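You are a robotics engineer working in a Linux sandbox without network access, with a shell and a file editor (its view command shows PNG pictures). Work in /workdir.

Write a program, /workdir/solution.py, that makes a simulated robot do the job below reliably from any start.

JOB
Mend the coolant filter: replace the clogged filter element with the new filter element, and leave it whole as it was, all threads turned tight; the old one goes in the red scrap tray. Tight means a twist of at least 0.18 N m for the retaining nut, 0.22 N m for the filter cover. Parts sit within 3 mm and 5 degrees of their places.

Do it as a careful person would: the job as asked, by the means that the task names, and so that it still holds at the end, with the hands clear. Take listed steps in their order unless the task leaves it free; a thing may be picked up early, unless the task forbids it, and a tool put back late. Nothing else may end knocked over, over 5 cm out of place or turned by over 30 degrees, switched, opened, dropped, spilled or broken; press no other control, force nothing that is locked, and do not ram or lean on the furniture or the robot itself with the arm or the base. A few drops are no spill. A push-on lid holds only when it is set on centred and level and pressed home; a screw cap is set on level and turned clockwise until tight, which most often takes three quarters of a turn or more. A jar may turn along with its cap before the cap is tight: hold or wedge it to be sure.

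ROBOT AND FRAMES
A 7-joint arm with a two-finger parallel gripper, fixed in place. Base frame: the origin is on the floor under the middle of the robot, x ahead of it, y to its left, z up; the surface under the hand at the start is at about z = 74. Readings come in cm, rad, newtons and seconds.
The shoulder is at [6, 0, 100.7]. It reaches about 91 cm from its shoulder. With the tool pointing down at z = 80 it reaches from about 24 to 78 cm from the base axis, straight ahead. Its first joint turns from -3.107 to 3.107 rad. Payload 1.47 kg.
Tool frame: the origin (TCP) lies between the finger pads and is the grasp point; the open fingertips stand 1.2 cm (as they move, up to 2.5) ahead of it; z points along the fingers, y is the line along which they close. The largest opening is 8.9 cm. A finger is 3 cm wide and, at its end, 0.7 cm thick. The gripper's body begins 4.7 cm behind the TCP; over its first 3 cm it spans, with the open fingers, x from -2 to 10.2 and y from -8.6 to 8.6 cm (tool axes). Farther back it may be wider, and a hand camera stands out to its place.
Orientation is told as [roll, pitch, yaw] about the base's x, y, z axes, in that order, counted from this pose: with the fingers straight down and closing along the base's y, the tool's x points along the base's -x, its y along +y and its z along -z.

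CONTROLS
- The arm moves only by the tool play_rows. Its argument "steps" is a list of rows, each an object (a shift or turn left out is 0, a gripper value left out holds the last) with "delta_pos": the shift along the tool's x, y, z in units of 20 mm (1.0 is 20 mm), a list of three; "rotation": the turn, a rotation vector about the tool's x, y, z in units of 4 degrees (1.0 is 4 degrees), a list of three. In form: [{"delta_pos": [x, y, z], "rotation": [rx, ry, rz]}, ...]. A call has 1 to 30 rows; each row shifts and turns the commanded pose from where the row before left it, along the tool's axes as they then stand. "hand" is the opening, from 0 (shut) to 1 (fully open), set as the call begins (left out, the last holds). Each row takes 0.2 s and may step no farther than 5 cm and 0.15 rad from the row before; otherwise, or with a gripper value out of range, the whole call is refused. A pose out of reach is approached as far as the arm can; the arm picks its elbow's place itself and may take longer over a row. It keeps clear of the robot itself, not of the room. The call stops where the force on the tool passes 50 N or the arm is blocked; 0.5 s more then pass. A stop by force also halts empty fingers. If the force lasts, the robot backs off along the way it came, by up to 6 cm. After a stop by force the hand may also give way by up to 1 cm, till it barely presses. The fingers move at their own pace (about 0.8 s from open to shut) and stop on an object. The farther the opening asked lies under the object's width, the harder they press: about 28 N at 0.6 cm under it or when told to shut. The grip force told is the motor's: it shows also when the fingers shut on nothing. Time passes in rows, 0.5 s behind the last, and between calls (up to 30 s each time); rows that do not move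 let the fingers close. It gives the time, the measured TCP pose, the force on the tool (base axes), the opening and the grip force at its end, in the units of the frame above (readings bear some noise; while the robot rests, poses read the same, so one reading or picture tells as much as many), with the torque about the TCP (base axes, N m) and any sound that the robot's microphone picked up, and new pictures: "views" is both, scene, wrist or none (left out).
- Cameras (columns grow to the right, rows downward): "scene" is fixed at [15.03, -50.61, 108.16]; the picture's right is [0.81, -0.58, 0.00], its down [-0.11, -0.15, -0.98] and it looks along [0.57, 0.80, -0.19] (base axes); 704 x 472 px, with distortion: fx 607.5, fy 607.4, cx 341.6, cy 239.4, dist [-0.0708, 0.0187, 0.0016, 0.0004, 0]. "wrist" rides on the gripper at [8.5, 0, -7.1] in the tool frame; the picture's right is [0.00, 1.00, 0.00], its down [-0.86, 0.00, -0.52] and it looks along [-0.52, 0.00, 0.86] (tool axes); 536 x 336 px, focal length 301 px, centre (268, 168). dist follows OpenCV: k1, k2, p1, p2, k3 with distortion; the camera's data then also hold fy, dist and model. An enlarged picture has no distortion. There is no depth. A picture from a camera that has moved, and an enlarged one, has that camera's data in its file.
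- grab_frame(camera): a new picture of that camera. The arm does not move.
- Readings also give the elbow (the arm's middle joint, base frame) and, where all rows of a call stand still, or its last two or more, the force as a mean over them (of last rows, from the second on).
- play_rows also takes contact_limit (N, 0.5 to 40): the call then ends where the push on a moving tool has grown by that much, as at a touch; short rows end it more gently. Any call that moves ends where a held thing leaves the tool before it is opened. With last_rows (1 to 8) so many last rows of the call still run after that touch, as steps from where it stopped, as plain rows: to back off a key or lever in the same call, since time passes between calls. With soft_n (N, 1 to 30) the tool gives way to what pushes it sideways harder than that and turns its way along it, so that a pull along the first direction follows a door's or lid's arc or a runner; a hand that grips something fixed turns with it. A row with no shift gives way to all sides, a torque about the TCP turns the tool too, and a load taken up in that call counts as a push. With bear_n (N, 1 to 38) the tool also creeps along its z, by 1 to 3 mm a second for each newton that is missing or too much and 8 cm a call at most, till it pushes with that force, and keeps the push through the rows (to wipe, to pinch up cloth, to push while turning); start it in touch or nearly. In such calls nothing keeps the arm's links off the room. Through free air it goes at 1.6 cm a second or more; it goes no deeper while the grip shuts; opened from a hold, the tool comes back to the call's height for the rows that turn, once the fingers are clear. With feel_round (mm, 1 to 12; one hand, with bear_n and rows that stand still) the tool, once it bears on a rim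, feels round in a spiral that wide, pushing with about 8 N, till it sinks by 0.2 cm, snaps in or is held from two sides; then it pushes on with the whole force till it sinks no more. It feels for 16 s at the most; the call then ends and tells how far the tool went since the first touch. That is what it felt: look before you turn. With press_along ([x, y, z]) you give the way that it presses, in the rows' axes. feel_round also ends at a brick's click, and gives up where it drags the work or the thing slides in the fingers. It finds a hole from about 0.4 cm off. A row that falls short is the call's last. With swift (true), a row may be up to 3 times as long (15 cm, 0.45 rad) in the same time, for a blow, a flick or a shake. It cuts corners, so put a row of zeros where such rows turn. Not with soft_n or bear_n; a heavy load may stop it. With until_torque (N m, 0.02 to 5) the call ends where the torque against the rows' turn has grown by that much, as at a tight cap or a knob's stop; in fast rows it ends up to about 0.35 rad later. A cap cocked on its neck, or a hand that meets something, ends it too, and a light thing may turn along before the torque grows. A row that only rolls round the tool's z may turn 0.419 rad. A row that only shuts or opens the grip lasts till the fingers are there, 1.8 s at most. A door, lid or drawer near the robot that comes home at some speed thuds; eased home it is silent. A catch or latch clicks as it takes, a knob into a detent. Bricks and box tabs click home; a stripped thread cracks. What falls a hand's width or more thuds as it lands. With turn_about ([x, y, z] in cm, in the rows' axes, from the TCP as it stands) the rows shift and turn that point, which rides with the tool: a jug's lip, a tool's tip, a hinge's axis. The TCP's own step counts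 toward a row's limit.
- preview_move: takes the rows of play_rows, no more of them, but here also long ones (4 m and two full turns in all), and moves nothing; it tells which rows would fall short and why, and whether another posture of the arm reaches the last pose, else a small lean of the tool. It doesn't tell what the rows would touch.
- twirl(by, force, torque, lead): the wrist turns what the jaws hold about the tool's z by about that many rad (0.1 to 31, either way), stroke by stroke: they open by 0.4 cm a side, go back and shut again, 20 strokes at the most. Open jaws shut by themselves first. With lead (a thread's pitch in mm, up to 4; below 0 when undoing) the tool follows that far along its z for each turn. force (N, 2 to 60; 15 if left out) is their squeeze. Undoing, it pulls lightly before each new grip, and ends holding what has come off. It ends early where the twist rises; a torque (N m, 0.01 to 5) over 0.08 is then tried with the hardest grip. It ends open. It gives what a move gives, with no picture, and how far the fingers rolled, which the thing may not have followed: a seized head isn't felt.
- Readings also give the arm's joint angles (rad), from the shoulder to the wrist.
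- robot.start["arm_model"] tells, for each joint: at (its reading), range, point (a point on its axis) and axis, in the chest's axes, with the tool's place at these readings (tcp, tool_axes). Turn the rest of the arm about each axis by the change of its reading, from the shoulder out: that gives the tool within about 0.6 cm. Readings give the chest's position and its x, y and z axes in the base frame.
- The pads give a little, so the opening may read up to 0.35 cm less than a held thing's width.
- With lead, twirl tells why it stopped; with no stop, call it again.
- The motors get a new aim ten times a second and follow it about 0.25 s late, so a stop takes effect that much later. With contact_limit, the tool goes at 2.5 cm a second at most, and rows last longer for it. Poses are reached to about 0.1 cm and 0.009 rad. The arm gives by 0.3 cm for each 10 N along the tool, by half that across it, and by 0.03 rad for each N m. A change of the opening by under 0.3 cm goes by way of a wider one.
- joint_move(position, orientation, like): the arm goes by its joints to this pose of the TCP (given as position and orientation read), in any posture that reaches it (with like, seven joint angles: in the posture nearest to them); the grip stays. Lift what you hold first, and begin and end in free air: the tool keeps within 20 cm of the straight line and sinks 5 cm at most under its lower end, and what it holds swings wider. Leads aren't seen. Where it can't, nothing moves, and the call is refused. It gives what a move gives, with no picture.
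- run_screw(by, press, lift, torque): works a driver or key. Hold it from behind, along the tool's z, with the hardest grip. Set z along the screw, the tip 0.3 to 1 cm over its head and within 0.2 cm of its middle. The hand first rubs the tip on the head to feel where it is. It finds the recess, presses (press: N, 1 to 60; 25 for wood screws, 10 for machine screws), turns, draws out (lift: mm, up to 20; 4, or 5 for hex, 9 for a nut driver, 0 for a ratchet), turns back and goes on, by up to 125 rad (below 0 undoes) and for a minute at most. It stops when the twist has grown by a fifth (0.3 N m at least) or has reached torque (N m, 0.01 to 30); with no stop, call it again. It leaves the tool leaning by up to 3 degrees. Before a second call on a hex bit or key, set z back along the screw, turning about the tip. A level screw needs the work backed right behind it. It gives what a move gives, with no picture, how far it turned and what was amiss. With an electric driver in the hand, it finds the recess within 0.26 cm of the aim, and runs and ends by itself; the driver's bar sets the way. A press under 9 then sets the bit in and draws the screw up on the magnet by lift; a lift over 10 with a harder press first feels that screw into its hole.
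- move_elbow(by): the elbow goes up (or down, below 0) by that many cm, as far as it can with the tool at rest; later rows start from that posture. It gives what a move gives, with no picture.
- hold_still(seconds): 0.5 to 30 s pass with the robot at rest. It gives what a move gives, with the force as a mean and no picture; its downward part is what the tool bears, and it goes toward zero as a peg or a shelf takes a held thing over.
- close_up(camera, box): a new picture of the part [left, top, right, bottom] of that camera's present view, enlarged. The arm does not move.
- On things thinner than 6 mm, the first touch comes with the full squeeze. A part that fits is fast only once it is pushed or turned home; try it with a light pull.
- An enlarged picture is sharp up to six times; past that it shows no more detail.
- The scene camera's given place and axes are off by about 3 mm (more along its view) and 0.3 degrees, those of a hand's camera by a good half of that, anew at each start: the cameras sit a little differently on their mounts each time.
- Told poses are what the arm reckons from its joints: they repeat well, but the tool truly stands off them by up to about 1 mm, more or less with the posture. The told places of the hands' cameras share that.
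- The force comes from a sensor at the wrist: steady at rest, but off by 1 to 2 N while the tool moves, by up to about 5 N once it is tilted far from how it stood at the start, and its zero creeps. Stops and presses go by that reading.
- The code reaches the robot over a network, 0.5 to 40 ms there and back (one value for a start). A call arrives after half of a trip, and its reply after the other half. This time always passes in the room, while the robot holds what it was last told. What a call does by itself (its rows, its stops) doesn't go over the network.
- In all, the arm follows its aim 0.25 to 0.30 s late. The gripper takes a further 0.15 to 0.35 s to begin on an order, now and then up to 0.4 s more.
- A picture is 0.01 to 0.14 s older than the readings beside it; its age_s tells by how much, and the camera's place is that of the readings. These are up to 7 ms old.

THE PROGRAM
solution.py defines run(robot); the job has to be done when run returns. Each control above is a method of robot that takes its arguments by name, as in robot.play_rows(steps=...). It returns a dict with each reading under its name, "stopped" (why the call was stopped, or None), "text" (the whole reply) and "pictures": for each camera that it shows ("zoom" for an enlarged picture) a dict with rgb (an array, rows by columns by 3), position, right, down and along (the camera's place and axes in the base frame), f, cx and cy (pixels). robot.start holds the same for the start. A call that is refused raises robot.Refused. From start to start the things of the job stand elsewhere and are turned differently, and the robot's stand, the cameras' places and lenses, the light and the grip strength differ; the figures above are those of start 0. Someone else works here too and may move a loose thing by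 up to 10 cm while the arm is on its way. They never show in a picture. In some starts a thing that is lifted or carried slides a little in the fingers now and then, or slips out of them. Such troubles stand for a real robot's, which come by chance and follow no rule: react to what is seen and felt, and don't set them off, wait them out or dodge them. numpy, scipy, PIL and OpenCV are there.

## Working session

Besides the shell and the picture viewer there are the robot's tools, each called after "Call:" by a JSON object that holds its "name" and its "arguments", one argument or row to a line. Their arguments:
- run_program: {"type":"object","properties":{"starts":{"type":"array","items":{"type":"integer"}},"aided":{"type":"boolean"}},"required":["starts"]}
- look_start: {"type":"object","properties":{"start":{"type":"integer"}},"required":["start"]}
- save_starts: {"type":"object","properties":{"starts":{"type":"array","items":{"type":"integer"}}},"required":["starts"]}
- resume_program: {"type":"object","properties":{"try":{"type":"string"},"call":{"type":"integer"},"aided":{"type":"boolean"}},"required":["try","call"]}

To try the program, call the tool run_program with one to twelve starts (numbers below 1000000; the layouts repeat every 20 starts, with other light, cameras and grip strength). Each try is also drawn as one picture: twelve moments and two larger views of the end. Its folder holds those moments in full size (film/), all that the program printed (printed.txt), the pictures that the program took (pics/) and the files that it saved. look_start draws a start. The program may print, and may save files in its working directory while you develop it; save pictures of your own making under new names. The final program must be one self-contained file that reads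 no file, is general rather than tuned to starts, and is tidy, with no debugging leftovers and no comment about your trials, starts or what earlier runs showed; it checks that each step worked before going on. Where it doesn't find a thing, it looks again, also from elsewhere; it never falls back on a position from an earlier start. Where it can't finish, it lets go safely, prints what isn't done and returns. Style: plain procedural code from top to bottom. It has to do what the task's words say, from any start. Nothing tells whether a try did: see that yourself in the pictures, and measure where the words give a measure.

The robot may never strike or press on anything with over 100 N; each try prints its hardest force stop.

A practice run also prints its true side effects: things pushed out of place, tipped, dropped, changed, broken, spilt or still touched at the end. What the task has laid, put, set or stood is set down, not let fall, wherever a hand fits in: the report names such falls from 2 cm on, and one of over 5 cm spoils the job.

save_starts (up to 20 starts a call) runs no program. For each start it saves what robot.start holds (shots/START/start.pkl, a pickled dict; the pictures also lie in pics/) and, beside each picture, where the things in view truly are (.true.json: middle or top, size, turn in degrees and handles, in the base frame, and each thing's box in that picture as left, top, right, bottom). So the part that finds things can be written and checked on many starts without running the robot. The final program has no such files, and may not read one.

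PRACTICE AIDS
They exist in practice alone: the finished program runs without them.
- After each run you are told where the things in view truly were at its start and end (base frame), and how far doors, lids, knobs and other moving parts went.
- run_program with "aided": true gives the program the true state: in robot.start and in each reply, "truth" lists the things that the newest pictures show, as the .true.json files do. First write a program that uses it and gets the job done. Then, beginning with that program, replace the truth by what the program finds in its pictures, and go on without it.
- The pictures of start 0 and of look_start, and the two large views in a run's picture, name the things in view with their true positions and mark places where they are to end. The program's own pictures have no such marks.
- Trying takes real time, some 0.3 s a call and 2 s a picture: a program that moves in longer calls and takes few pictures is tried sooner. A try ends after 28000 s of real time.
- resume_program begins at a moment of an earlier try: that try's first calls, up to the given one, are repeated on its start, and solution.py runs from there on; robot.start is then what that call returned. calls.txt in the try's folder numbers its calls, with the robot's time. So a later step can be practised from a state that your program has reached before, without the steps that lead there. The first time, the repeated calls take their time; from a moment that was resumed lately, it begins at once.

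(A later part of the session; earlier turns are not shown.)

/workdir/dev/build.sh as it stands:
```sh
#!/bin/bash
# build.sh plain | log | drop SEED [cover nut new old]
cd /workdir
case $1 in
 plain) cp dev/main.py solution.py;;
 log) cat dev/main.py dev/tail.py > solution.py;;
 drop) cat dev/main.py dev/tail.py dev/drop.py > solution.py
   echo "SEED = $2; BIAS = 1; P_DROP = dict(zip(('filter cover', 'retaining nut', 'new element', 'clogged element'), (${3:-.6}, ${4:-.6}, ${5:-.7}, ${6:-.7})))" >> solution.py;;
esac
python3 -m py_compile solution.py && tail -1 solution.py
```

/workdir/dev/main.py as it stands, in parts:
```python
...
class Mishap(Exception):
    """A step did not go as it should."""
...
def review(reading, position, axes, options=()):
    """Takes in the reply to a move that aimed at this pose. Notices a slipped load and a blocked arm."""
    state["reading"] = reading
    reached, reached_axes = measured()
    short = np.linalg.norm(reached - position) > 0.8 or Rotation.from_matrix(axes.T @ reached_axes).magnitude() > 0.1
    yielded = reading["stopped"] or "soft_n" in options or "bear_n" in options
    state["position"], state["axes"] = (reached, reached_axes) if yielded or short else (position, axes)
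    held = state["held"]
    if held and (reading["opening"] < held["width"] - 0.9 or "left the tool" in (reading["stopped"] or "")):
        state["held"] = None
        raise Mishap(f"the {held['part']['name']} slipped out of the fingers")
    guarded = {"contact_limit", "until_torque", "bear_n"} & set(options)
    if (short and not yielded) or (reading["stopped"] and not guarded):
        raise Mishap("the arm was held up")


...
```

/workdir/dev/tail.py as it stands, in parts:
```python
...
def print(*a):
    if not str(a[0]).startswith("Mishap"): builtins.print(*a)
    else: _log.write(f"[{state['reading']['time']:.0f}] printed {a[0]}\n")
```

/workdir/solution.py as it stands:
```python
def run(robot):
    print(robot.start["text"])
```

Call:
{"name": "resume_program", "arguments": {
  "try": "041_start6715",
  "call": 78
}}

```text
start 6715: the program ran to its end; ended at 145 s after 0 calls; force stops 0; side effects: filter cover is still touched; picture: runs/043_start6715/film.png
truly, at the start (base frame, cm): filter element middle [60.2, -26.6, 77.6], turned -107.0 degrees; retaining nut middle [62.0, -5.0, 86.1], turned -90.0 degrees; filter cover middle [62.0, -5.0, 83.5], turned -90.0 degrees; clogged filter element middle [62.0, -5.0, 81.6], turned -90.0 degrees; red scrap tray top [63.0, 23.0, 74.4], turned -90.0 degrees
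truly, at the end (base frame, cm): filter element middle [60.2, -26.6, 77.6], turned -107.0 degrees; retaining nut middle [62.0, -5.0, 86.1], turned -90.0 degrees; filter cover middle [62.0, -5.0, 84.1], turned -41.0 degrees; clogged filter element middle [62.0, -5.0, 81.6], turned -90.0 degrees; red scrap tray top [63.0, 23.0, 74.4], turned -90.0 degrees; leaflet middle [84.9, 7.1, 87.3], turned -91.0 degrees; scrap tray middle [63.0, 23.0, 75.7], turned -90.0 degrees
time: 145.3
position: [62.05, -5.05, 88.48]
orientation: [-0.002, -0.002, 1.803]
force: [1.6, 1.8, -0.3]
ft_torque: [-0.16, 0.01, -0.05]
opening: 5.8
gripper_force: 28.5
joint angles: [0.185, 0.403, -0.314, 1.775, 0.15, 0.984, 1.15]
elbow: [22.09, 1.41, 125.71]
joints allow a turn about the tool's z of: [2.443, -4.887]
chest position: [-0.02, -0.01, 100.7]
chest axes: [[1.0, 0.0, -0.0001], [0.0, 1.0, 0.0], [0.0001, 0.0, 1.0]]
stopped in row 5: the held thing left the tool; the commanded pose is now the measured one
```

```bash
cd /workdir; python3 - <<'E'
s=open('dev/main.py').read()
old='''    guarded = {"contact_limit", "until_torque", "bear_n"} & set(options)
    if (short and not yielded) or (reading["stopped"] and not guarded):
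        raise Mishap("the arm was held up")
'''
new='''    if reading["stopped"] and not {"contact_limit", "until_torque", "bear_n"} & set(options):
        raise Mishap(f"a move ended early ({reading['stopped']})")
    if short and not yielded:
        raise Mishap("a move fell short")
'''
assert s.count(old)==1
open('dev/main.py','w').write(s.replace(old,new))
E
dev/build.sh plain; diff solution.py dev/final_037.py
```

```text
        print(f"The hand could not be withdrawn: {trouble}.")
468,471c468,470
<     if reading["stopped"] and not {"contact_limit", "until_torque", "bear_n"} & set(options):
<         raise Mishap(f"a move ended early ({reading['stopped']})")
<     if short and not yielded:
<         raise Mishap("a move fell short")
---
>     guarded = {"contact_limit", "until_torque", "bear_n"} & set(options)
>     if (short and not yielded) or (reading["stopped"] and not guarded):
>         raise Mishap("the arm was held up")
```

Call:
{"name": "run_program", "arguments": {
  "starts": [20002,31103,42204,53305,64406,75507,86608,97709,108810,219911,321012,432113],
  "aided": false
}}

```text
start 20002: the program ran to its end; ended at 564 s after 308 calls; force stops 0; side effects: none; picture: runs/044_start20002/film.png
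truly, at the start (base frame, cm): filter element middle [66.2, 11.6, 77.6], turned 175.0 degrees; retaining nut middle [57.0, 10.0, 86.1], turned -90.0 degrees; filter cover middle [57.0, 10.0, 83.5], turned -90.0 degrees; clogged filter element middle [57.0, 10.0, 81.6], turned -90.0 degrees
truly, at the end (base frame, cm): filter element middle [57.0, 10.0, 81.6], turned 180.0 degrees; retaining nut middle [57.0, 10.0, 86.1], turned 30.0 degrees; filter cover middle [57.0, 10.0, 83.5], turned -19.0 degrees; clogged filter element middle [58.2, 38.0, 78.0], turned -68.0 degrees; red scrap tray top [58.0, 38.0, 74.4], turned -90.0 degrees; leaflet middle [80.6, 6.2, 87.3], turned -91.0 degrees; scrap tray middle [58.0, 38.0, 75.7], turned -90.0 degrees
Mishap: the retaining nut slipped out of the fingers.

start 31103: the program ran to its end; ended at 576 s after 306 calls; force stops 0; side effects: none; picture: runs/044_start31103/film.png
truly, at the start (base frame, cm): filter element middle [54.3, -8.6, 77.6], turned 134.0 degrees; retaining nut middle [62.0, 0.0, 86.1], turned -90.0 degrees; filter cover middle [62.0, 0.0, 83.5], turned -90.0 degrees; clogged filter element middle [62.0, 0.0, 81.6], turned -90.0 degrees; red scrap tray top [63.0, 28.0, 74.4], turned -90.0 degrees; scrap tray middle [63.0, 28.0, 75.7], turned -90.0 degrees
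truly, at the end (base frame, cm): filter element middle [62.0, 0.0, 81.6], turned 143.0 degrees; retaining nut middle [62.0, 0.0, 86.1], turned 49.0 degrees; filter cover middle [62.0, 0.0, 83.5], turned -14.0 degrees; clogged filter element middle [63.2, 27.9, 78.0], turned -64.0 degrees; red scrap tray top [63.0, 28.0, 74.4], turned -90.0 degrees; leaflet middle [89.7, 3.7, 87.3], turned -100.0 degrees; scrap tray middle [63.0, 28.0, 75.7], turned -90.0 degrees

start 42204: the program ran to its end; ended at 549 s after 292 calls; force stops 0; side effects: none; picture: runs/044_start42204/film.png
truly, at the start (base frame, cm): filter element middle [44.1, -5.6, 77.6], turned -171.0 degrees; retaining nut middle [57.0, 0.0, 86.1], turned -90.0 degrees; filter cover middle [57.0, 0.0, 83.5], turned -90.0 degrees; clogged filter element middle [57.0, 0.0, 81.6], turned -90.0 degrees; red scrap tray top [58.0, 28.0, 74.4], turned -90.0 degrees; scrap tray middle [58.0, 28.0, 75.7], turned -90.0 degrees
truly, at the end (base frame, cm): filter element middle [57.0, 0.1, 81.6], turned -164.0 degrees; retaining nut middle [57.0, 0.0, 86.1], turned 21.0 degrees; filter cover middle [57.0, 0.0, 83.5], turned -16.0 degrees; clogged filter element middle [58.2, 27.9, 78.0], turned -62.0 degrees; red scrap tray top [58.0, 28.0, 74.4], turned -90.0 degrees; leaflet middle [84.7, 5.2, 87.3], turned -98.0 degrees; scrap tray middle [58.0, 28.0, 75.7], turned -90.0 degrees

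start 53305: the program ran to its end; ended at 577 s after 300 calls; force stops 0; side effects: none; picture: runs/044_start53305/film.png
truly, at the start (base frame, cm): filter element middle [54.0, -20.4, 77.6], turned 163.0 degrees; retaining nut middle [57.0, -10.0, 86.1], turned -90.0 degrees; filter cover middle [57.0, -10.0, 83.5], turned -90.0 degrees; clogged filter element middle [57.0, -10.0, 81.6], turned -90.0 degrees; red scrap tray top [58.0, 18.0, 74.4], turned -90.0 degrees; scrap tray middle [58.0, 18.0, 75.7], turned -90.0 degrees
truly, at the end (base frame, cm): filter element middle [57.1, -10.0, 81.6], turned 175.0 degrees; retaining nut middle [57.0, -10.0, 86.1], turned 21.0 degrees; filter cover middle [57.0, -10.0, 83.5], turned -11.0 degrees; clogged filter element middle [58.3, 17.8, 78.0], turned -60.0 degrees; red scrap tray top [58.0, 18.0, 74.4], turned -90.0 degrees; leaflet middle [85.5, -4.3, 87.3], turned -86.0 degrees; scrap tray middle [58.0, 18.0, 75.7], turned -90.0 degrees

start 64406: the program ran to its end; ended at 560 s after 297 calls; force stops 0; side effects: none; picture: runs/044_start64406/film.png
truly, at the start (base frame, cm): filter element middle [50.3, -17.0, 77.6], turned -80.0 degrees; retaining nut middle [62.0, 0.0, 86.1], turned -90.0 degrees; filter cover middle [62.0, 0.0, 83.5], turned -90.0 degrees; clogged filter element middle [62.0, 0.0, 81.6], turned -90.0 degrees; red scrap tray top [63.0, 28.0, 74.4], turned -90.0 degrees; leaflet middle [81.5, -8.9, 87.3], turned -77.0 degrees
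truly, at the end (base frame, cm): filter element middle [62.0, 0.0, 81.6], turned -59.0 degrees; retaining nut middle [62.0, 0.0, 86.1], turned 17.0 degrees; filter cover middle [62.0, 0.0, 83.5], turned -15.0 degrees; clogged filter element middle [63.2, 27.8, 78.0], turned -64.0 degrees; red scrap tray top [63.0, 28.0, 74.4], turned -90.0 degrees; leaflet middle [81.5, -8.9, 87.3], turned -77.0 degrees; scrap tray middle [63.0, 28.0, 75.7], turned -90.0 degrees

start 75507: the program ran to its end; ended at 548 s after 291 calls; force stops 0; side effects: none; picture: runs/044_start75507/film.png
truly, at the start (base frame, cm): filter element middle [49.8, -27.7, 77.6], turned 45.0 degrees; retaining nut middle [57.0, 0.0, 86.1], turned -90.0 degrees; filter cover middle [57.0, 0.0, 83.5], turned -90.0 degrees; clogged filter element middle [57.0, 0.0, 81.6], turned -90.0 degrees; red scrap tray top [58.0, 28.0, 74.4], turned -90.0 degrees; scrap tray middle [58.0, 28.0, 75.7], turned -90.0 degrees
truly, at the end (base frame, cm): filter element middle [57.0, 0.0, 81.6], turned 77.0 degrees; retaining nut middle [57.0, 0.0, 86.1], turned 19.0 degrees; filter cover middle [57.0, 0.0, 83.5], turned -15.0 degrees; clogged filter element middle [58.2, 27.8, 78.0], turned -62.0 degrees; red scrap tray top [58.0, 28.0, 74.4], turned -90.0 degrees; leaflet middle [84.2, -0.9, 87.3], turned -78.0 degrees; scrap tray middle [58.0, 28.0, 75.7], turned -90.0 degrees

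start 86608: the program ran to its end; ended at 564 s after 302 calls; force stops 0; side effects: none; picture: runs/044_start86608/film.png
truly, at the start (base frame, cm): filter element middle [23.5, -48.2, 77.6], turned 158.0 degrees; retaining nut middle [47.4, -40.3, 86.1], turned -135.0 degrees; filter cover middle [47.4, -40.3, 83.5], turned -135.0 degrees; clogged filter element middle [47.4, -40.3, 81.6], turned -135.0 degrees; red scrap tray top [67.9, -21.2, 74.4], turned -135.0 degrees
truly, at the end (base frame, cm): filter element middle [47.3, -40.3, 81.6], turned -177.0 degrees; retaining nut middle [47.4, -40.3, 86.1], turned -30.0 degrees; filter cover middle [47.4, -40.3, 83.5], turned -59.0 degrees; clogged filter element middle [67.8, -21.6, 78.0], turned -110.0 degrees; red scrap tray top [67.9, -21.2, 74.4], turned -135.0 degrees; leaflet middle [66.9, -54.2, 87.3], turned -126.0 degrees; scrap tray middle [67.9, -21.2, 75.7], turned -135.0 degrees

start 97709: the program ran to its end; ended at 562 s after 292 calls; force stops 0; side effects: none; picture: runs/044_start97709/film.png
truly, at the start (base frame, cm): filter element middle [65.7, -13.4, 77.6], turned 47.0 degrees; retaining nut middle [57.0, 0.0, 86.1], turned -90.0 degrees; filter cover middle [57.0, 0.0, 83.5], turned -90.0 degrees; clogged filter element middle [57.0, 0.0, 81.6], turned -90.0 degrees; red scrap tray top [58.0, 28.0, 74.4], turned -90.0 degrees; scrap tray middle [58.0, 28.0, 75.7], turned -90.0 degrees
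truly, at the end (base frame, cm): filter element middle [57.0, 0.0, 81.6], turned 60.0 degrees; retaining nut middle [57.0, 0.0, 86.1], turned 57.0 degrees; filter cover middle [57.0, 0.0, 83.5], turned -18.0 degrees; clogged filter element middle [58.3, 27.9, 78.0], turned -62.0 degrees; red scrap tray top [58.0, 28.0, 74.4], turned -90.0 degrees; leaflet middle [83.0, 10.2, 87.3], turned -95.0 degrees; scrap tray middle [58.0, 28.0, 75.7], turned -90.0 degrees

start 108810: the program ran to its end; ended at 610 s after 316 calls; force stops 0; side effects: none; picture: runs/044_start108810/film.png
truly, at the start (base frame, cm): filter element middle [59.9, 46.3, 77.6], turned 161.0 degrees; retaining nut middle [50.9, 43.8, 86.1], turned -45.0 degrees; filter cover middle [50.9, 43.8, 83.5], turned -45.0 degrees; clogged filter element middle [50.9, 43.8, 81.6], turned -45.0 degrees; red scrap tray top [31.8, 64.3, 74.4], turned -45.0 degrees
truly, at the end (base frame, cm): filter element middle [50.9, 43.9, 81.6], turned 164.0 degrees; retaining nut middle [50.9, 43.8, 86.1], turned 70.0 degrees; filter cover middle [50.9, 43.8, 83.5], turned 29.0 degrees; clogged filter element middle [31.8, 64.3, 78.0], turned -21.0 degrees; red scrap tray top [31.8, 64.3, 74.4], turned -45.0 degrees; leaflet middle [77.9, 55.7, 87.3], turned -54.0 degrees; scrap tray middle [31.8, 64.3, 75.7], turned -45.0 degrees
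Mishap: the retaining nut slipped out of the fingers.

start 219911: the program ran to its end; ended at 559 s after 302 calls; force stops 0; side effects: none; picture: runs/044_start219911/film.png
truly, at the start (base frame, cm): filter element middle [51.5, -19.7, 77.6], turned 113.0 degrees; retaining nut middle [57.0, 5.0, 86.1], turned -90.0 degrees; filter cover middle [57.0, 5.0, 83.5], turned -90.0 degrees; clogged filter element middle [57.0, 5.0, 81.6], turned -90.0 degrees
truly, at the end (base frame, cm): filter element middle [57.0, 5.0, 81.6], turned 141.0 degrees; retaining nut middle [57.0, 5.0, 86.1], turned 32.0 degrees; filter cover middle [57.0, 5.0, 83.5], turned -15.0 degrees; clogged filter element middle [58.2, 33.0, 78.0], turned -63.0 degrees; red scrap tray top [58.0, 33.0, 74.4], turned -90.0 degrees; leaflet middle [81.0, 12.0, 87.3], turned -81.0 degrees; scrap tray middle [58.0, 33.0, 75.7], turned -90.0 degrees

start 321012: the program ran to its end; ended at 559 s after 294 calls; force stops 0; side effects: none; picture: runs/044_start321012/film.png
truly, at the start (base frame, cm): filter element middle [65.0, 4.1, 77.6], turned 43.0 degrees; retaining nut middle [57.0, 10.0, 86.1], turned -90.0 degrees; filter cover middle [57.0, 10.0, 83.5], turned -90.0 degrees; clogged filter element middle [57.0, 10.0, 81.6], turned -90.0 degrees; red scrap tray top [58.0, 38.0, 74.4], turned -90.0 degrees
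truly, at the end (base frame, cm): filter element middle [57.0, 10.1, 81.6], turned 50.0 degrees; retaining nut middle [57.0, 10.0, 86.1], turned 29.0 degrees; filter cover middle [57.0, 10.0, 83.5], turned -16.0 degrees; clogged filter element middle [58.0, 38.0, 78.0], turned -65.0 degrees; red scrap tray top [58.0, 38.0, 74.4], turned -90.0 degrees; leaflet middle [86.6, 18.3, 87.3], turned -83.0 degrees; scrap tray middle [58.0, 38.0, 75.7], turned -90.0 degrees

start 432113: the program ran to its end; ended at 569 s after 292 calls; force stops 0; side effects: none; picture: runs/044_start432113/film.png
truly, at the start (base frame, cm): filter element middle [47.3, 24.8, 77.6], turned 84.0 degrees; retaining nut middle [54.4, 40.3, 86.1], turned -45.0 degrees; filter cover middle [54.4, 40.3, 83.5], turned -45.0 degrees; clogged filter element middle [54.4, 40.3, 81.6], turned -45.0 degrees
truly, at the end (base frame, cm): filter element middle [54.5, 40.3, 81.6], turned 93.0 degrees; retaining nut middle [54.4, 40.3, 86.1], turned 66.0 degrees; filter cover middle [54.4, 40.3, 83.5], turned 30.0 degrees; clogged filter element middle [35.7, 60.9, 78.0], turned -20.0 degrees; red scrap tray top [35.4, 60.8, 74.4], turned -45.0 degrees; leaflet middle [70.6, 56.8, 87.3], turned -38.0 degrees; scrap tray middle [35.4, 60.8, 75.7], turned -45.0 degrees
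```

Call:
{"name": "run_program", "arguments": {
  "starts": [543214,654315,765416,876517,987618,198719,209800,310901,421002,532103,643208,754313],
  "aided": false
}}

```text
start 543214: the program ran to its end; ended at 578 s after 304 calls; force stops 0; side effects: none; picture: runs/045_start543214/film.png
truly, at the start (base frame, cm): filter element middle [60.5, -12.8, 77.6], turned 23.0 degrees; retaining nut middle [62.0, 0.0, 86.1], turned -90.0 degrees; filter cover middle [62.0, 0.0, 83.5], turned -90.0 degrees; clogged filter element middle [62.0, 0.0, 81.6], turned -90.0 degrees; red scrap tray top [63.0, 28.0, 74.4], turned -90.0 degrees
truly, at the end (base frame, cm): filter element middle [62.0, 0.1, 81.6], turned 37.0 degrees; retaining nut middle [62.0, 0.0, 86.1], turned 25.0 degrees; filter cover middle [62.0, 0.0, 83.5], turned -15.0 degrees; clogged filter element middle [63.2, 27.9, 78.0], turned -64.0 degrees; red scrap tray top [63.0, 28.0, 74.4], turned -90.0 degrees; leaflet middle [88.9, -2.3, 87.3], turned -80.0 degrees; scrap tray middle [63.0, 28.0, 75.7], turned -90.0 degrees

start 654315: the program ran to its end; ended at 544 s after 296 calls; force stops 0; side effects: none; picture: runs/045_start654315/film.png
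truly, at the start (base frame, cm): filter element middle [60.2, -26.6, 77.6], turned -107.0 degrees; retaining nut middle [62.0, -5.0, 86.1], turned -90.0 degrees; filter cover middle [62.0, -5.0, 83.5], turned -90.0 degrees; clogged filter element middle [62.0, -5.0, 81.6], turned -90.0 degrees; red scrap tray top [63.0, 23.0, 74.4], turned -90.0 degrees
truly, at the end (base frame, cm): filter element middle [62.0, -5.0, 81.6], turned -87.0 degrees; retaining nut middle [62.0, -5.0, 86.1], turned 16.0 degrees; filter cover middle [62.0, -5.0, 83.5], turned -15.0 degrees; clogged filter element middle [63.1, 22.8, 78.0], turned -63.0 degrees; red scrap tray top [63.0, 23.0, 74.4], turned -90.0 degrees; leaflet middle [84.9, 7.1, 87.3], turned -91.0 degrees; scrap tray middle [63.0, 23.0, 75.7], turned -90.0 degrees

start 765416: the program ran to its end; ended at 585 s after 322 calls; force stops 0; side effects: none; picture: runs/045_start765416/film.png
truly, at the start (base frame, cm): filter element middle [48.5, -8.1, 77.6], turned -86.0 degrees; retaining nut middle [57.0, 0.0, 86.1], turned -90.0 degrees; filter cover middle [57.0, 0.0, 83.5], turned -90.0 degrees; clogged filter element middle [57.0, 0.0, 81.6], turned -90.0 degrees; red scrap tray top [58.0, 28.0, 74.4], turned -90.0 degrees; scrap tray middle [58.0, 28.0, 75.7], turned -90.0 degrees
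truly, at the end (base frame, cm): filter element middle [57.0, 0.1, 81.6], turned -75.0 degrees; retaining nut middle [57.0, 0.0, 86.1], turned 24.0 degrees; filter cover middle [57.0, 0.0, 83.5], turned -16.0 degrees; clogged filter element middle [58.2, 27.8, 78.0], turned -61.0 degrees; red scrap tray top [58.0, 28.0, 74.4], turned -90.0 degrees; leaflet middle [78.1, -12.4, 87.3], turned -70.0 degrees; scrap tray middle [58.0, 28.0, 75.7], turned -90.0 degrees
Mishap: the retaining nut slipped out of the fingers.

start 876517: the program ran to its end; ended at 567 s after 302 calls; force stops 0; side effects: none; picture: runs/045_start876517/film.png
truly, at the start (base frame, cm): filter element middle [48.5, -11.0, 77.6], turned 91.0 degrees; retaining nut middle [62.0, 0.0, 86.1], turned -90.0 degrees; filter cover middle [62.0, 0.0, 83.5], turned -90.0 degrees; clogged filter element middle [62.0, 0.0, 81.6], turned -90.0 degrees; red scrap tray top [63.0, 28.0, 74.4], turned -90.0 degrees
truly, at the end (base frame, cm): filter element middle [62.0, 0.1, 81.6], turned 104.0 degrees; retaining nut middle [62.0, 0.0, 86.1], turned 21.0 degrees; filter cover middle [62.0, 0.0, 83.5], turned -15.0 degrees; clogged filter element middle [63.2, 27.8, 78.0], turned -64.0 degrees; red scrap tray top [63.0, 28.0, 74.4], turned -90.0 degrees; leaflet middle [89.5, -10.4, 87.3], turned -81.0 degrees; scrap tray middle [63.0, 28.0, 75.7], turned -90.0 degrees

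start 987618: the program ran to its end; ended at 562 s after 302 calls; force stops 0; side effects: none; picture: runs/045_start987618/film.png
truly, at the start (base frame, cm): filter element middle [49.5, -13.1, 77.6], turned 25.0 degrees; retaining nut middle [57.0, 5.0, 86.1], turned -90.0 degrees; filter cover middle [57.0, 5.0, 83.5], turned -90.0 degrees; clogged filter element middle [57.0, 5.0, 81.6], turned -90.0 degrees
truly, at the end (base frame, cm): filter element middle [56.9, 5.0, 81.6], turned 45.0 degrees; retaining nut middle [57.0, 5.0, 86.1], turned 27.0 degrees; filter cover middle [57.0, 5.0, 83.5], turned -14.0 degrees; clogged filter element middle [58.3, 32.9, 78.0], turned -63.0 degrees; red scrap tray top [58.0, 33.0, 74.4], turned -90.0 degrees; leaflet middle [85.3, -3.7, 87.3], turned -88.0 degrees; scrap tray middle [58.0, 33.0, 75.7], turned -90.0 degrees

start 198719: the program ran to its end; ended at 564 s after 291 calls; force stops 0; side effects: none; picture: runs/045_start198719/film.png
truly, at the start (base frame, cm): filter element middle [71.6, -8.6, 77.6], turned 18.0 degrees; retaining nut middle [62.0, -5.0, 86.1], turned -90.0 degrees; filter cover middle [62.0, -5.0, 83.5], turned -90.0 degrees; clogged filter element middle [62.0, -5.0, 81.6], turned -90.0 degrees; red scrap tray top [63.0, 23.0, 74.4], turned -90.0 degrees
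truly, at the end (base frame, cm): filter element middle [62.0, -5.0, 81.6], turned 20.0 degrees; retaining nut middle [62.0, -5.0, 86.1], turned 14.0 degrees; filter cover middle [62.0, -5.0, 83.5], turned -17.0 degrees; clogged filter element middle [63.2, 22.9, 78.0], turned -63.0 degrees; red scrap tray top [63.0, 23.0, 74.4], turned -90.0 degrees; leaflet middle [85.7, -16.2, 87.3], turned -90.0 degrees; scrap tray middle [63.0, 23.0, 75.7], turned -90.0 degrees

start 209800: the program ran to its end; ended at 545 s after 289 calls; force stops 0; side effects: none; picture: runs/045_start209800/film.png
truly, at the start (base frame, cm): filter element middle [67.7, -5.9, 77.6], turned -109.0 degrees; retaining nut middle [62.0, 5.0, 86.1], turned -90.0 degrees; filter cover middle [62.0, 5.0, 83.5], turned -90.0 degrees; clogged filter element middle [62.0, 5.0, 81.6], turned -90.0 degrees; red scrap tray top [63.0, 33.0, 74.4], turned -90.0 degrees
truly, at the end (base frame, cm): filter element middle [62.0, 5.1, 81.6], turned -89.0 degrees; retaining nut middle [62.0, 5.0, 86.1], turned 31.0 degrees; filter cover middle [62.0, 5.0, 83.5], turned -14.0 degrees; clogged filter element middle [63.4, 32.8, 78.0], turned -65.0 degrees; red scrap tray top [63.0, 33.0, 74.4], turned -90.0 degrees; leaflet middle [91.2, 7.8, 87.3], turned -92.0 degrees; scrap tray middle [63.0, 33.0, 75.7], turned -90.0 degrees

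start 310901: the program ran to its end; ended at 552 s after 288 calls; force stops 0; side effects: none; picture: runs/045_start310901/film.png
truly, at the start (base frame, cm): filter element middle [45.5, -13.7, 77.6], turned -73.0 degrees; retaining nut middle [57.0, 5.0, 86.1], turned -90.0 degrees; filter cover middle [57.0, 5.0, 83.5], turned -90.0 degrees; clogged filter element middle [57.0, 5.0, 81.6], turned -90.0 degrees; red scrap tray top [58.0, 33.0, 74.4], turned -90.0 degrees
truly, at the end (base frame, cm): filter element middle [57.0, 5.1, 81.6], turned -48.0 degrees; retaining nut middle [57.0, 5.0, 86.1], turned 26.0 degrees; filter cover middle [57.0, 5.0, 83.5], turned -14.0 degrees; clogged filter element middle [58.1, 33.0, 78.0], turned -63.0 degrees; red scrap tray top [58.0, 33.0, 74.4], turned -90.0 degrees; leaflet middle [83.4, 1.3, 87.3], turned -103.0 degrees; scrap tray middle [58.0, 33.0, 75.7], turned -90.0 degrees

start 421002: the program ran to its end; ended at 582 s after 301 calls; force stops 0; side effects: none; picture: runs/045_start421002/film.png
truly, at the start (base frame, cm): filter element middle [66.2, 11.7, 77.6], turned 175.0 degrees; retaining nut middle [57.0, 10.0, 86.1], turned -90.0 degrees; filter cover middle [57.0, 10.0, 83.5], turned -90.0 degrees; clogged filter element middle [57.0, 10.0, 81.6], turned -90.0 degrees; red scrap tray top [58.0, 38.0, 74.4], turned -90.0 degrees; scrap tray middle [58.0, 38.0, 75.7], turned -90.0 degrees
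truly, at the end (base frame, cm): filter element middle [57.0, 10.1, 81.6], turned -178.0 degrees; retaining nut middle [57.0, 10.0, 86.1], turned 28.0 degrees; filter cover middle [57.0, 10.0, 83.5], turned -15.0 degrees; clogged filter element middle [58.1, 38.0, 78.0], turned -65.0 degrees; red scrap tray top [58.0, 38.0, 74.4], turned -90.0 degrees; leaflet middle [80.6, 6.2, 87.3], turned -91.0 degrees; scrap tray middle [58.0, 38.0, 75.7], turned -90.0 degrees

start 532103: the program ran to its end; ended at 554 s after 292 calls; force stops 0; side effects: none; picture: runs/045_start532103/film.png
truly, at the start (base frame, cm): filter element middle [54.3, -8.6, 77.6], turned 134.0 degrees; retaining nut middle [62.0, 0.0, 86.1], turned -90.0 degrees; filter cover middle [62.0, 0.0, 83.5], turned -90.0 degrees; clogged filter element middle [62.0, 0.0, 81.6], turned -90.0 degrees; red scrap tray top [63.0, 28.0, 74.4], turned -90.0 degrees
truly, at the end (base frame, cm): filter element middle [62.0, 0.0, 81.6], turned 144.0 degrees; retaining nut middle [62.0, 0.0, 86.1], turned 16.0 degrees; filter cover middle [62.0, 0.0, 83.5], turned -16.0 degrees; clogged filter element middle [63.2, 27.9, 78.0], turned -64.0 degrees; red scrap tray top [63.0, 28.0, 74.4], turned -90.0 degrees; leaflet middle [89.7, 3.7, 87.3], turned -100.0 degrees; scrap tray middle [63.0, 28.0, 75.7], turned -90.0 degrees

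start 643208: the program ran to its end; ended at 655 s after 344 calls; force stops 0; side effects: none; picture: runs/045_start643208/film.png
truly, at the start (base frame, cm): filter element middle [23.5, -48.1, 77.6], turned 158.0 degrees; retaining nut middle [47.4, -40.3, 86.1], turned -135.0 degrees; filter cover middle [47.4, -40.3, 83.5], turned -135.0 degrees; clogged filter element middle [47.4, -40.3, 81.6], turned -135.0 degrees; red scrap tray top [67.9, -21.2, 74.4], turned -135.0 degrees
truly, at the end (base frame, cm): filter element middle [47.4, -40.3, 81.6], turned -177.0 degrees; retaining nut middle [47.4, -40.3, 86.1], turned -16.0 degrees; filter cover middle [47.4, -40.3, 83.5], turned -150.0 degrees; clogged filter element middle [68.0, -21.4, 78.0], turned -109.0 degrees; red scrap tray top [67.9, -21.2, 74.4], turned -135.0 degrees; leaflet middle [66.9, -54.2, 87.3], turned -126.0 degrees; scrap tray middle [67.9, -21.2, 75.7], turned -135.0 degrees
Mishap: the filter cover is stuck.
Mishap: a move ended early (stopped in row 10: the held thing left the tool; the commanded pose is now the measured one).
Mishap: the retaining nut slipped out of the fingers.

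start 754313: the program ran to its end; ended at 565 s after 296 calls; force stops 0; side effects: none; picture: runs/045_start754313/film.png
truly, at the start (base frame, cm): filter element middle [47.3, 24.8, 77.6], turned 84.0 degrees; retaining nut middle [54.4, 40.3, 86.1], turned -45.0 degrees; filter cover middle [54.4, 40.3, 83.5], turned -45.0 degrees; clogged filter element middle [54.4, 40.3, 81.6], turned -45.0 degrees; red scrap tray top [35.4, 60.8, 74.4], turned -45.0 degrees
truly, at the end (base frame, cm): filter element middle [54.5, 40.3, 81.6], turned 93.0 degrees; retaining nut middle [54.4, 40.3, 86.1], turned 63.0 degrees; filter cover middle [54.4, 40.3, 83.5], turned 30.0 degrees; clogged filter element middle [35.6, 60.9, 78.0], turned -20.0 degrees; red scrap tray top [35.4, 60.8, 74.4], turned -45.0 degrees; leaflet middle [70.6, 56.8, 87.3], turned -38.0 degrees; scrap tray middle [35.4, 60.8, 75.7], turned -45.0 degrees
```

```bash
cd /workdir; cp solution.py dev/final.py; f=runs/045_start643208/calls.txt; sed -n 38,100p $f | awk '{printf "%s %s %s; ", $1,$2,substr($4,1,4)}'; echo; echo; sed -n 262,344p $f | awk '{printf "%s %s %s; ", $1,$2,substr($4,1,4)}'
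```

```text
38 54.2 play; 39 55.2 play; 40 64.2 play; 41 70.2 join; 42 71.0 play; 43 72.4 play; 44 75.0 play; 45 76.7 play; 46 79.9 play; 47 81.7 play; 48 84.9 play; 49 85.7 play; 50 86.5 play; 51 88.1 play; 52 91.3 play; 53 93.0 play; 54 96.2 play; 55 97.0 play; 56 97.8 play; 57 99.2 play; 58 102.4 play; 59 104.3 play; 60 107.5 play; 61 108.3 play; 62 109.1 play; 63 110.3 play; 64 113.5 play; 65 115.4 play; 66 118.6 play; 67 119.4 play; 68 121.2 play; 69 122.6 play; 70 125.0 play; 71 125.7 play; 72 126.9 play; 73 128.7 play; 74 128.8 grab; 75 131.1 play; 76 132.5 play; 77 137.5 play; 78 140.3 play; 79 141.7 play; 80 144.8 play; 81 146.6 play; 82 149.1 play; 83 150.2 play; 84 153.0 play; 85 153.8 play; 86 155.2 play; 87 158.0 join; 88 158.8 play; 89 161.8 play; 90 164.6 play; 91 166.2 play; 92 169.4 play; 93 171.3 play; 94 174.5 play; 95 175.3 play; 96 179.7 play; 97 182.8 play; 98 183.5 play; 99 187.9 play; 100 189.2 play; 

262 496.8 play; 263 503.4 play; 264 504.6 play; 265 507.8 play; 266 508.9 play; 267 515.5 play; 268 517.4 play; 269 520.6 play; 270 522.0 play; 271 526.2 play; 272 527.4 play; 273 528.2 play; 274 529.0 play; 275 530.4 play; 276 531.2 play; 277 532.0 play; 278 532.8 play; 279 533.6 play; 280 534.4 play; 281 535.2 play; 282 536.0 play; 283 537.1 play; 284 537.9 play; 285 539.3 play; 286 543.5 play; 287 544.5 play; 288 546.1 play; 289 546.9 play; 290 551.4 join; 291 553.6 play; 292 554.6 play; 293 554.6 grab; 294 555.5 play; 295 558.5 play; 296 558.5 grab; 297 559.5 play; 298 561.5 play; 299 561.5 grab; 300 563.8 play; 301 565.5 play; 302 568.6 play; 303 568.6 grab; 304 569.5 play; 305 576.1 play; 306 581.1 play; 307 581.9 play; 308 588.5 play; 309 589.3 play; 310 590.1 play; 311 590.9 play; 312 592.1 play; 313 592.9 play; 314 593.6 play; 315 596.6 play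; 316 598.6 play; 317 606.4 play; 318 607.8 play; 319 611.0 play; 320 612.9 play; 321 619.5 play; 322 620.7 play; 323 623.9 play; 324 625.8 play; 325 630.9 play; 326 632.3 play; 327 633.1 play; 328 633.9 play; 329 636.0 play; 330 636.8 play; 331 637.6 play; 332 638.4 play; 333 639.2 play; 334 640.0 play; 335 641.2 play; 336 642.2 play; 337 643.5 play; 338 647.6 play; 339 648.6 play; 340 649.8 play; 341 651.4 play; 342 652.1 play; 343 653.1 play; 344 654.9 play; 
```

View /workdir/runs/045_start643208/film.png

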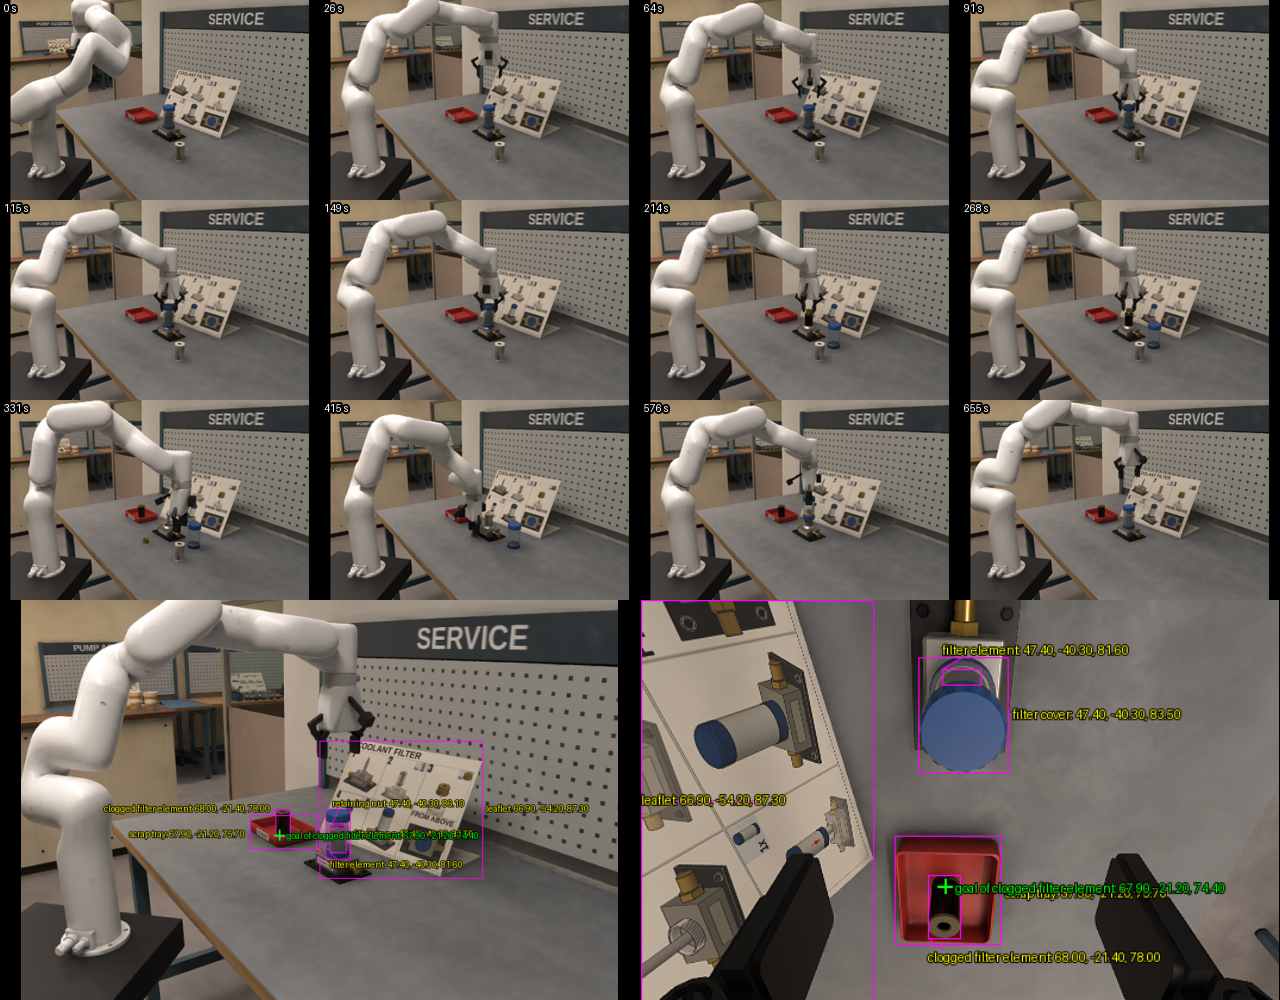

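```bash
cd /workdir; cat > solution.py <<'E'
def run(robot):
    r = robot.start
    print(r["time"], r["position"], "F", r["force"], "T", r["ft_torque"], "op", r["opening"], r["text"].splitlines()[-1])
    if r["time"] > 300:
        print("loosening:", [robot.play_rows(steps=[{"rotation": [0, 0, -0.25]}])["ft_torque"][2] for k in range(8)])
        print("open:", robot.play_rows(steps=[{}], hand=1.0)["ft_torque"][2])
E
```

```text
(no output)
```

Call:
{"name": "resume_program", "arguments": {
  "try": "045_start643208",
  "call": 68
}}

```text
start 643208: the program ran to its end; ended at 121 s after 0 calls; force stops 0; side effects: filter cover is still touched; picture: runs/046_start643208/film.png
truly, at the start (base frame, cm): filter element middle [23.5, -48.1, 77.6], turned 158.0 degrees; retaining nut middle [47.4, -40.3, 86.1], turned -135.0 degrees; filter cover middle [47.4, -40.3, 83.5], turned -135.0 degrees; clogged filter element middle [47.4, -40.3, 81.6], turned -135.0 degrees; red scrap tray top [67.9, -21.2, 74.4], turned -135.0 degrees
truly, at the end (base frame, cm): filter element middle [23.5, -48.1, 77.6], turned 158.0 degrees; retaining nut middle [47.4, -40.3, 86.1], turned -135.0 degrees; filter cover middle [47.4, -40.3, 84.1], turned -66.0 degrees; clogged filter element middle [47.4, -40.3, 81.6], turned -135.0 degrees; red scrap tray top [67.9, -21.2, 74.4], turned -135.0 degrees; leaflet middle [66.9, -54.2, 87.3], turned -126.0 degrees; scrap tray middle [67.9, -21.2, 75.7], turned -135.0 degrees
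121.2 [47.31, -40.09, 90.37] F [1.3, -1.1, -0.8] T [0.04, 0.13, 0.02] op 5.8 stopped in row 6: the force on the tool changed by as much as was asked; the commanded pose now lies on the row's line, as far along as the tool got
```

Call:
{"name": "resume_program", "arguments": {
  "try": "045_start643208",
  "call": 282
}}

```text
start 643208: the program ran to its end; ended at 529 s after 9 calls; force stops 3, the hardest at 67 N; side effects: filter cover is still touched; picture: runs/047_start643208/film.png
truly, at the start (base frame, cm): filter element middle [23.5, -48.1, 77.6], turned 158.0 degrees; retaining nut middle [47.4, -40.3, 86.1], turned -135.0 degrees; filter cover middle [47.4, -40.3, 83.5], turned -135.0 degrees; clogged filter element middle [47.4, -40.3, 81.6], turned -135.0 degrees; red scrap tray top [67.9, -21.2, 74.4], turned -135.0 degrees
truly, at the end (base frame, cm): filter element middle [23.5, -48.1, 77.6], turned 158.0 degrees; retaining nut middle [47.4, -40.3, 86.1], turned -135.0 degrees; filter cover middle [47.4, -40.3, 83.8], turned -112.0 degrees; clogged filter element middle [47.4, -40.3, 81.6], turned -135.0 degrees; scrap tray middle [67.5, -22.2, 75.7], turned -132.0 degrees; leaflet middle [66.9, -54.2, 87.3], turned -126.0 degrees
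520.7 [42.82, -34.3, 85.87] F [-0.3, 0.6, 0.5] T [-0.09, -0.03, -0.01] op 0.0 stops so far: 3, the hardest at 67 N
loosening: [-0.01, -0.02, -0.01, -0.01, -0.01, -0.01, -0.02, -0.01]
open: 0.55
```

Call:
{"name": "resume_program", "arguments": {
  "try": "045_start643208",
  "call": 334
}}

```text
start 643208: the program ran to its end; ended at 630 s after 9 calls; force stops 0; side effects: none; picture: runs/048_start643208/film.png
truly, at the start (base frame, cm): filter element middle [23.5, -48.1, 77.6], turned 158.0 degrees; retaining nut middle [47.4, -40.3, 86.1], turned -135.0 degrees; filter cover middle [47.4, -40.3, 83.5], turned -135.0 degrees; clogged filter element middle [47.4, -40.3, 81.6], turned -135.0 degrees; red scrap tray top [67.9, -21.2, 74.4], turned -135.0 degrees
truly, at the end (base frame, cm): filter element middle [23.5, -48.1, 77.6], turned 158.0 degrees; retaining nut middle [47.4, -40.3, 86.1], turned -135.0 degrees; filter cover middle [47.4, -40.3, 83.6], turned 162.0 degrees; clogged filter element middle [47.4, -40.3, 81.6], turned -135.0 degrees; red scrap tray top [67.5, -22.2, 74.4], turned -132.0 degrees; leaflet middle [66.9, -54.2, 87.3], turned -126.0 degrees; scrap tray middle [67.5, -22.2, 75.7], turned -132.0 degrees
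621.4 [47.28, -39.95, 91.42] F [-1.9, 0.6, 3.0] T [0.04, -0.13, 0.02] op 0.0 stops so far: 3, the hardest at 67 N
loosening: [0.01, -0.02, -0.02, -0.02, -0.02, -0.02, -0.03, -0.05]
open: -0.01
```

```bash
cd /workdir; cp dev/final.py solution.py; cmp solution.py runs/045_start643208/solution.py && echo "final file restored"
```

```text
final file restored
```

```bash
cd /workdir; cmp solution.py runs/045_start754313/solution.py && cmp solution.py runs/044_start20002/solution.py && echo "identical to the tested file"; python3 -m py_compile solution.py && echo compiles; grep -nE "open\(|pickle|truth|import |print\(" solution.py; awk 'length>120' solution.py | wc -l; grep -c . runs/04[45]_start*/printed.txt | grep -v ':0'; grep -l "Stopped" runs/04[45]_start*/printed.txt | wc -l
```

```text
identical to the tested file
compiles
6:import cv2
7:import numpy as np
8:from scipy.spatial.transform import Rotation
1216:            print(f"Mishap: {mishap}.")
1249:        print(f"Stopped: {trouble}. Not done: {'; '.join(step[0] for step in steps)}.")
1253:        print(f"The hand could not be withdrawn: {trouble}.")
0
runs/044_start108810/printed.txt:1
runs/044_start20002/printed.txt:1
runs/045_start643208/printed.txt:3
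runs/045_start765416/printed.txt:1
0
```

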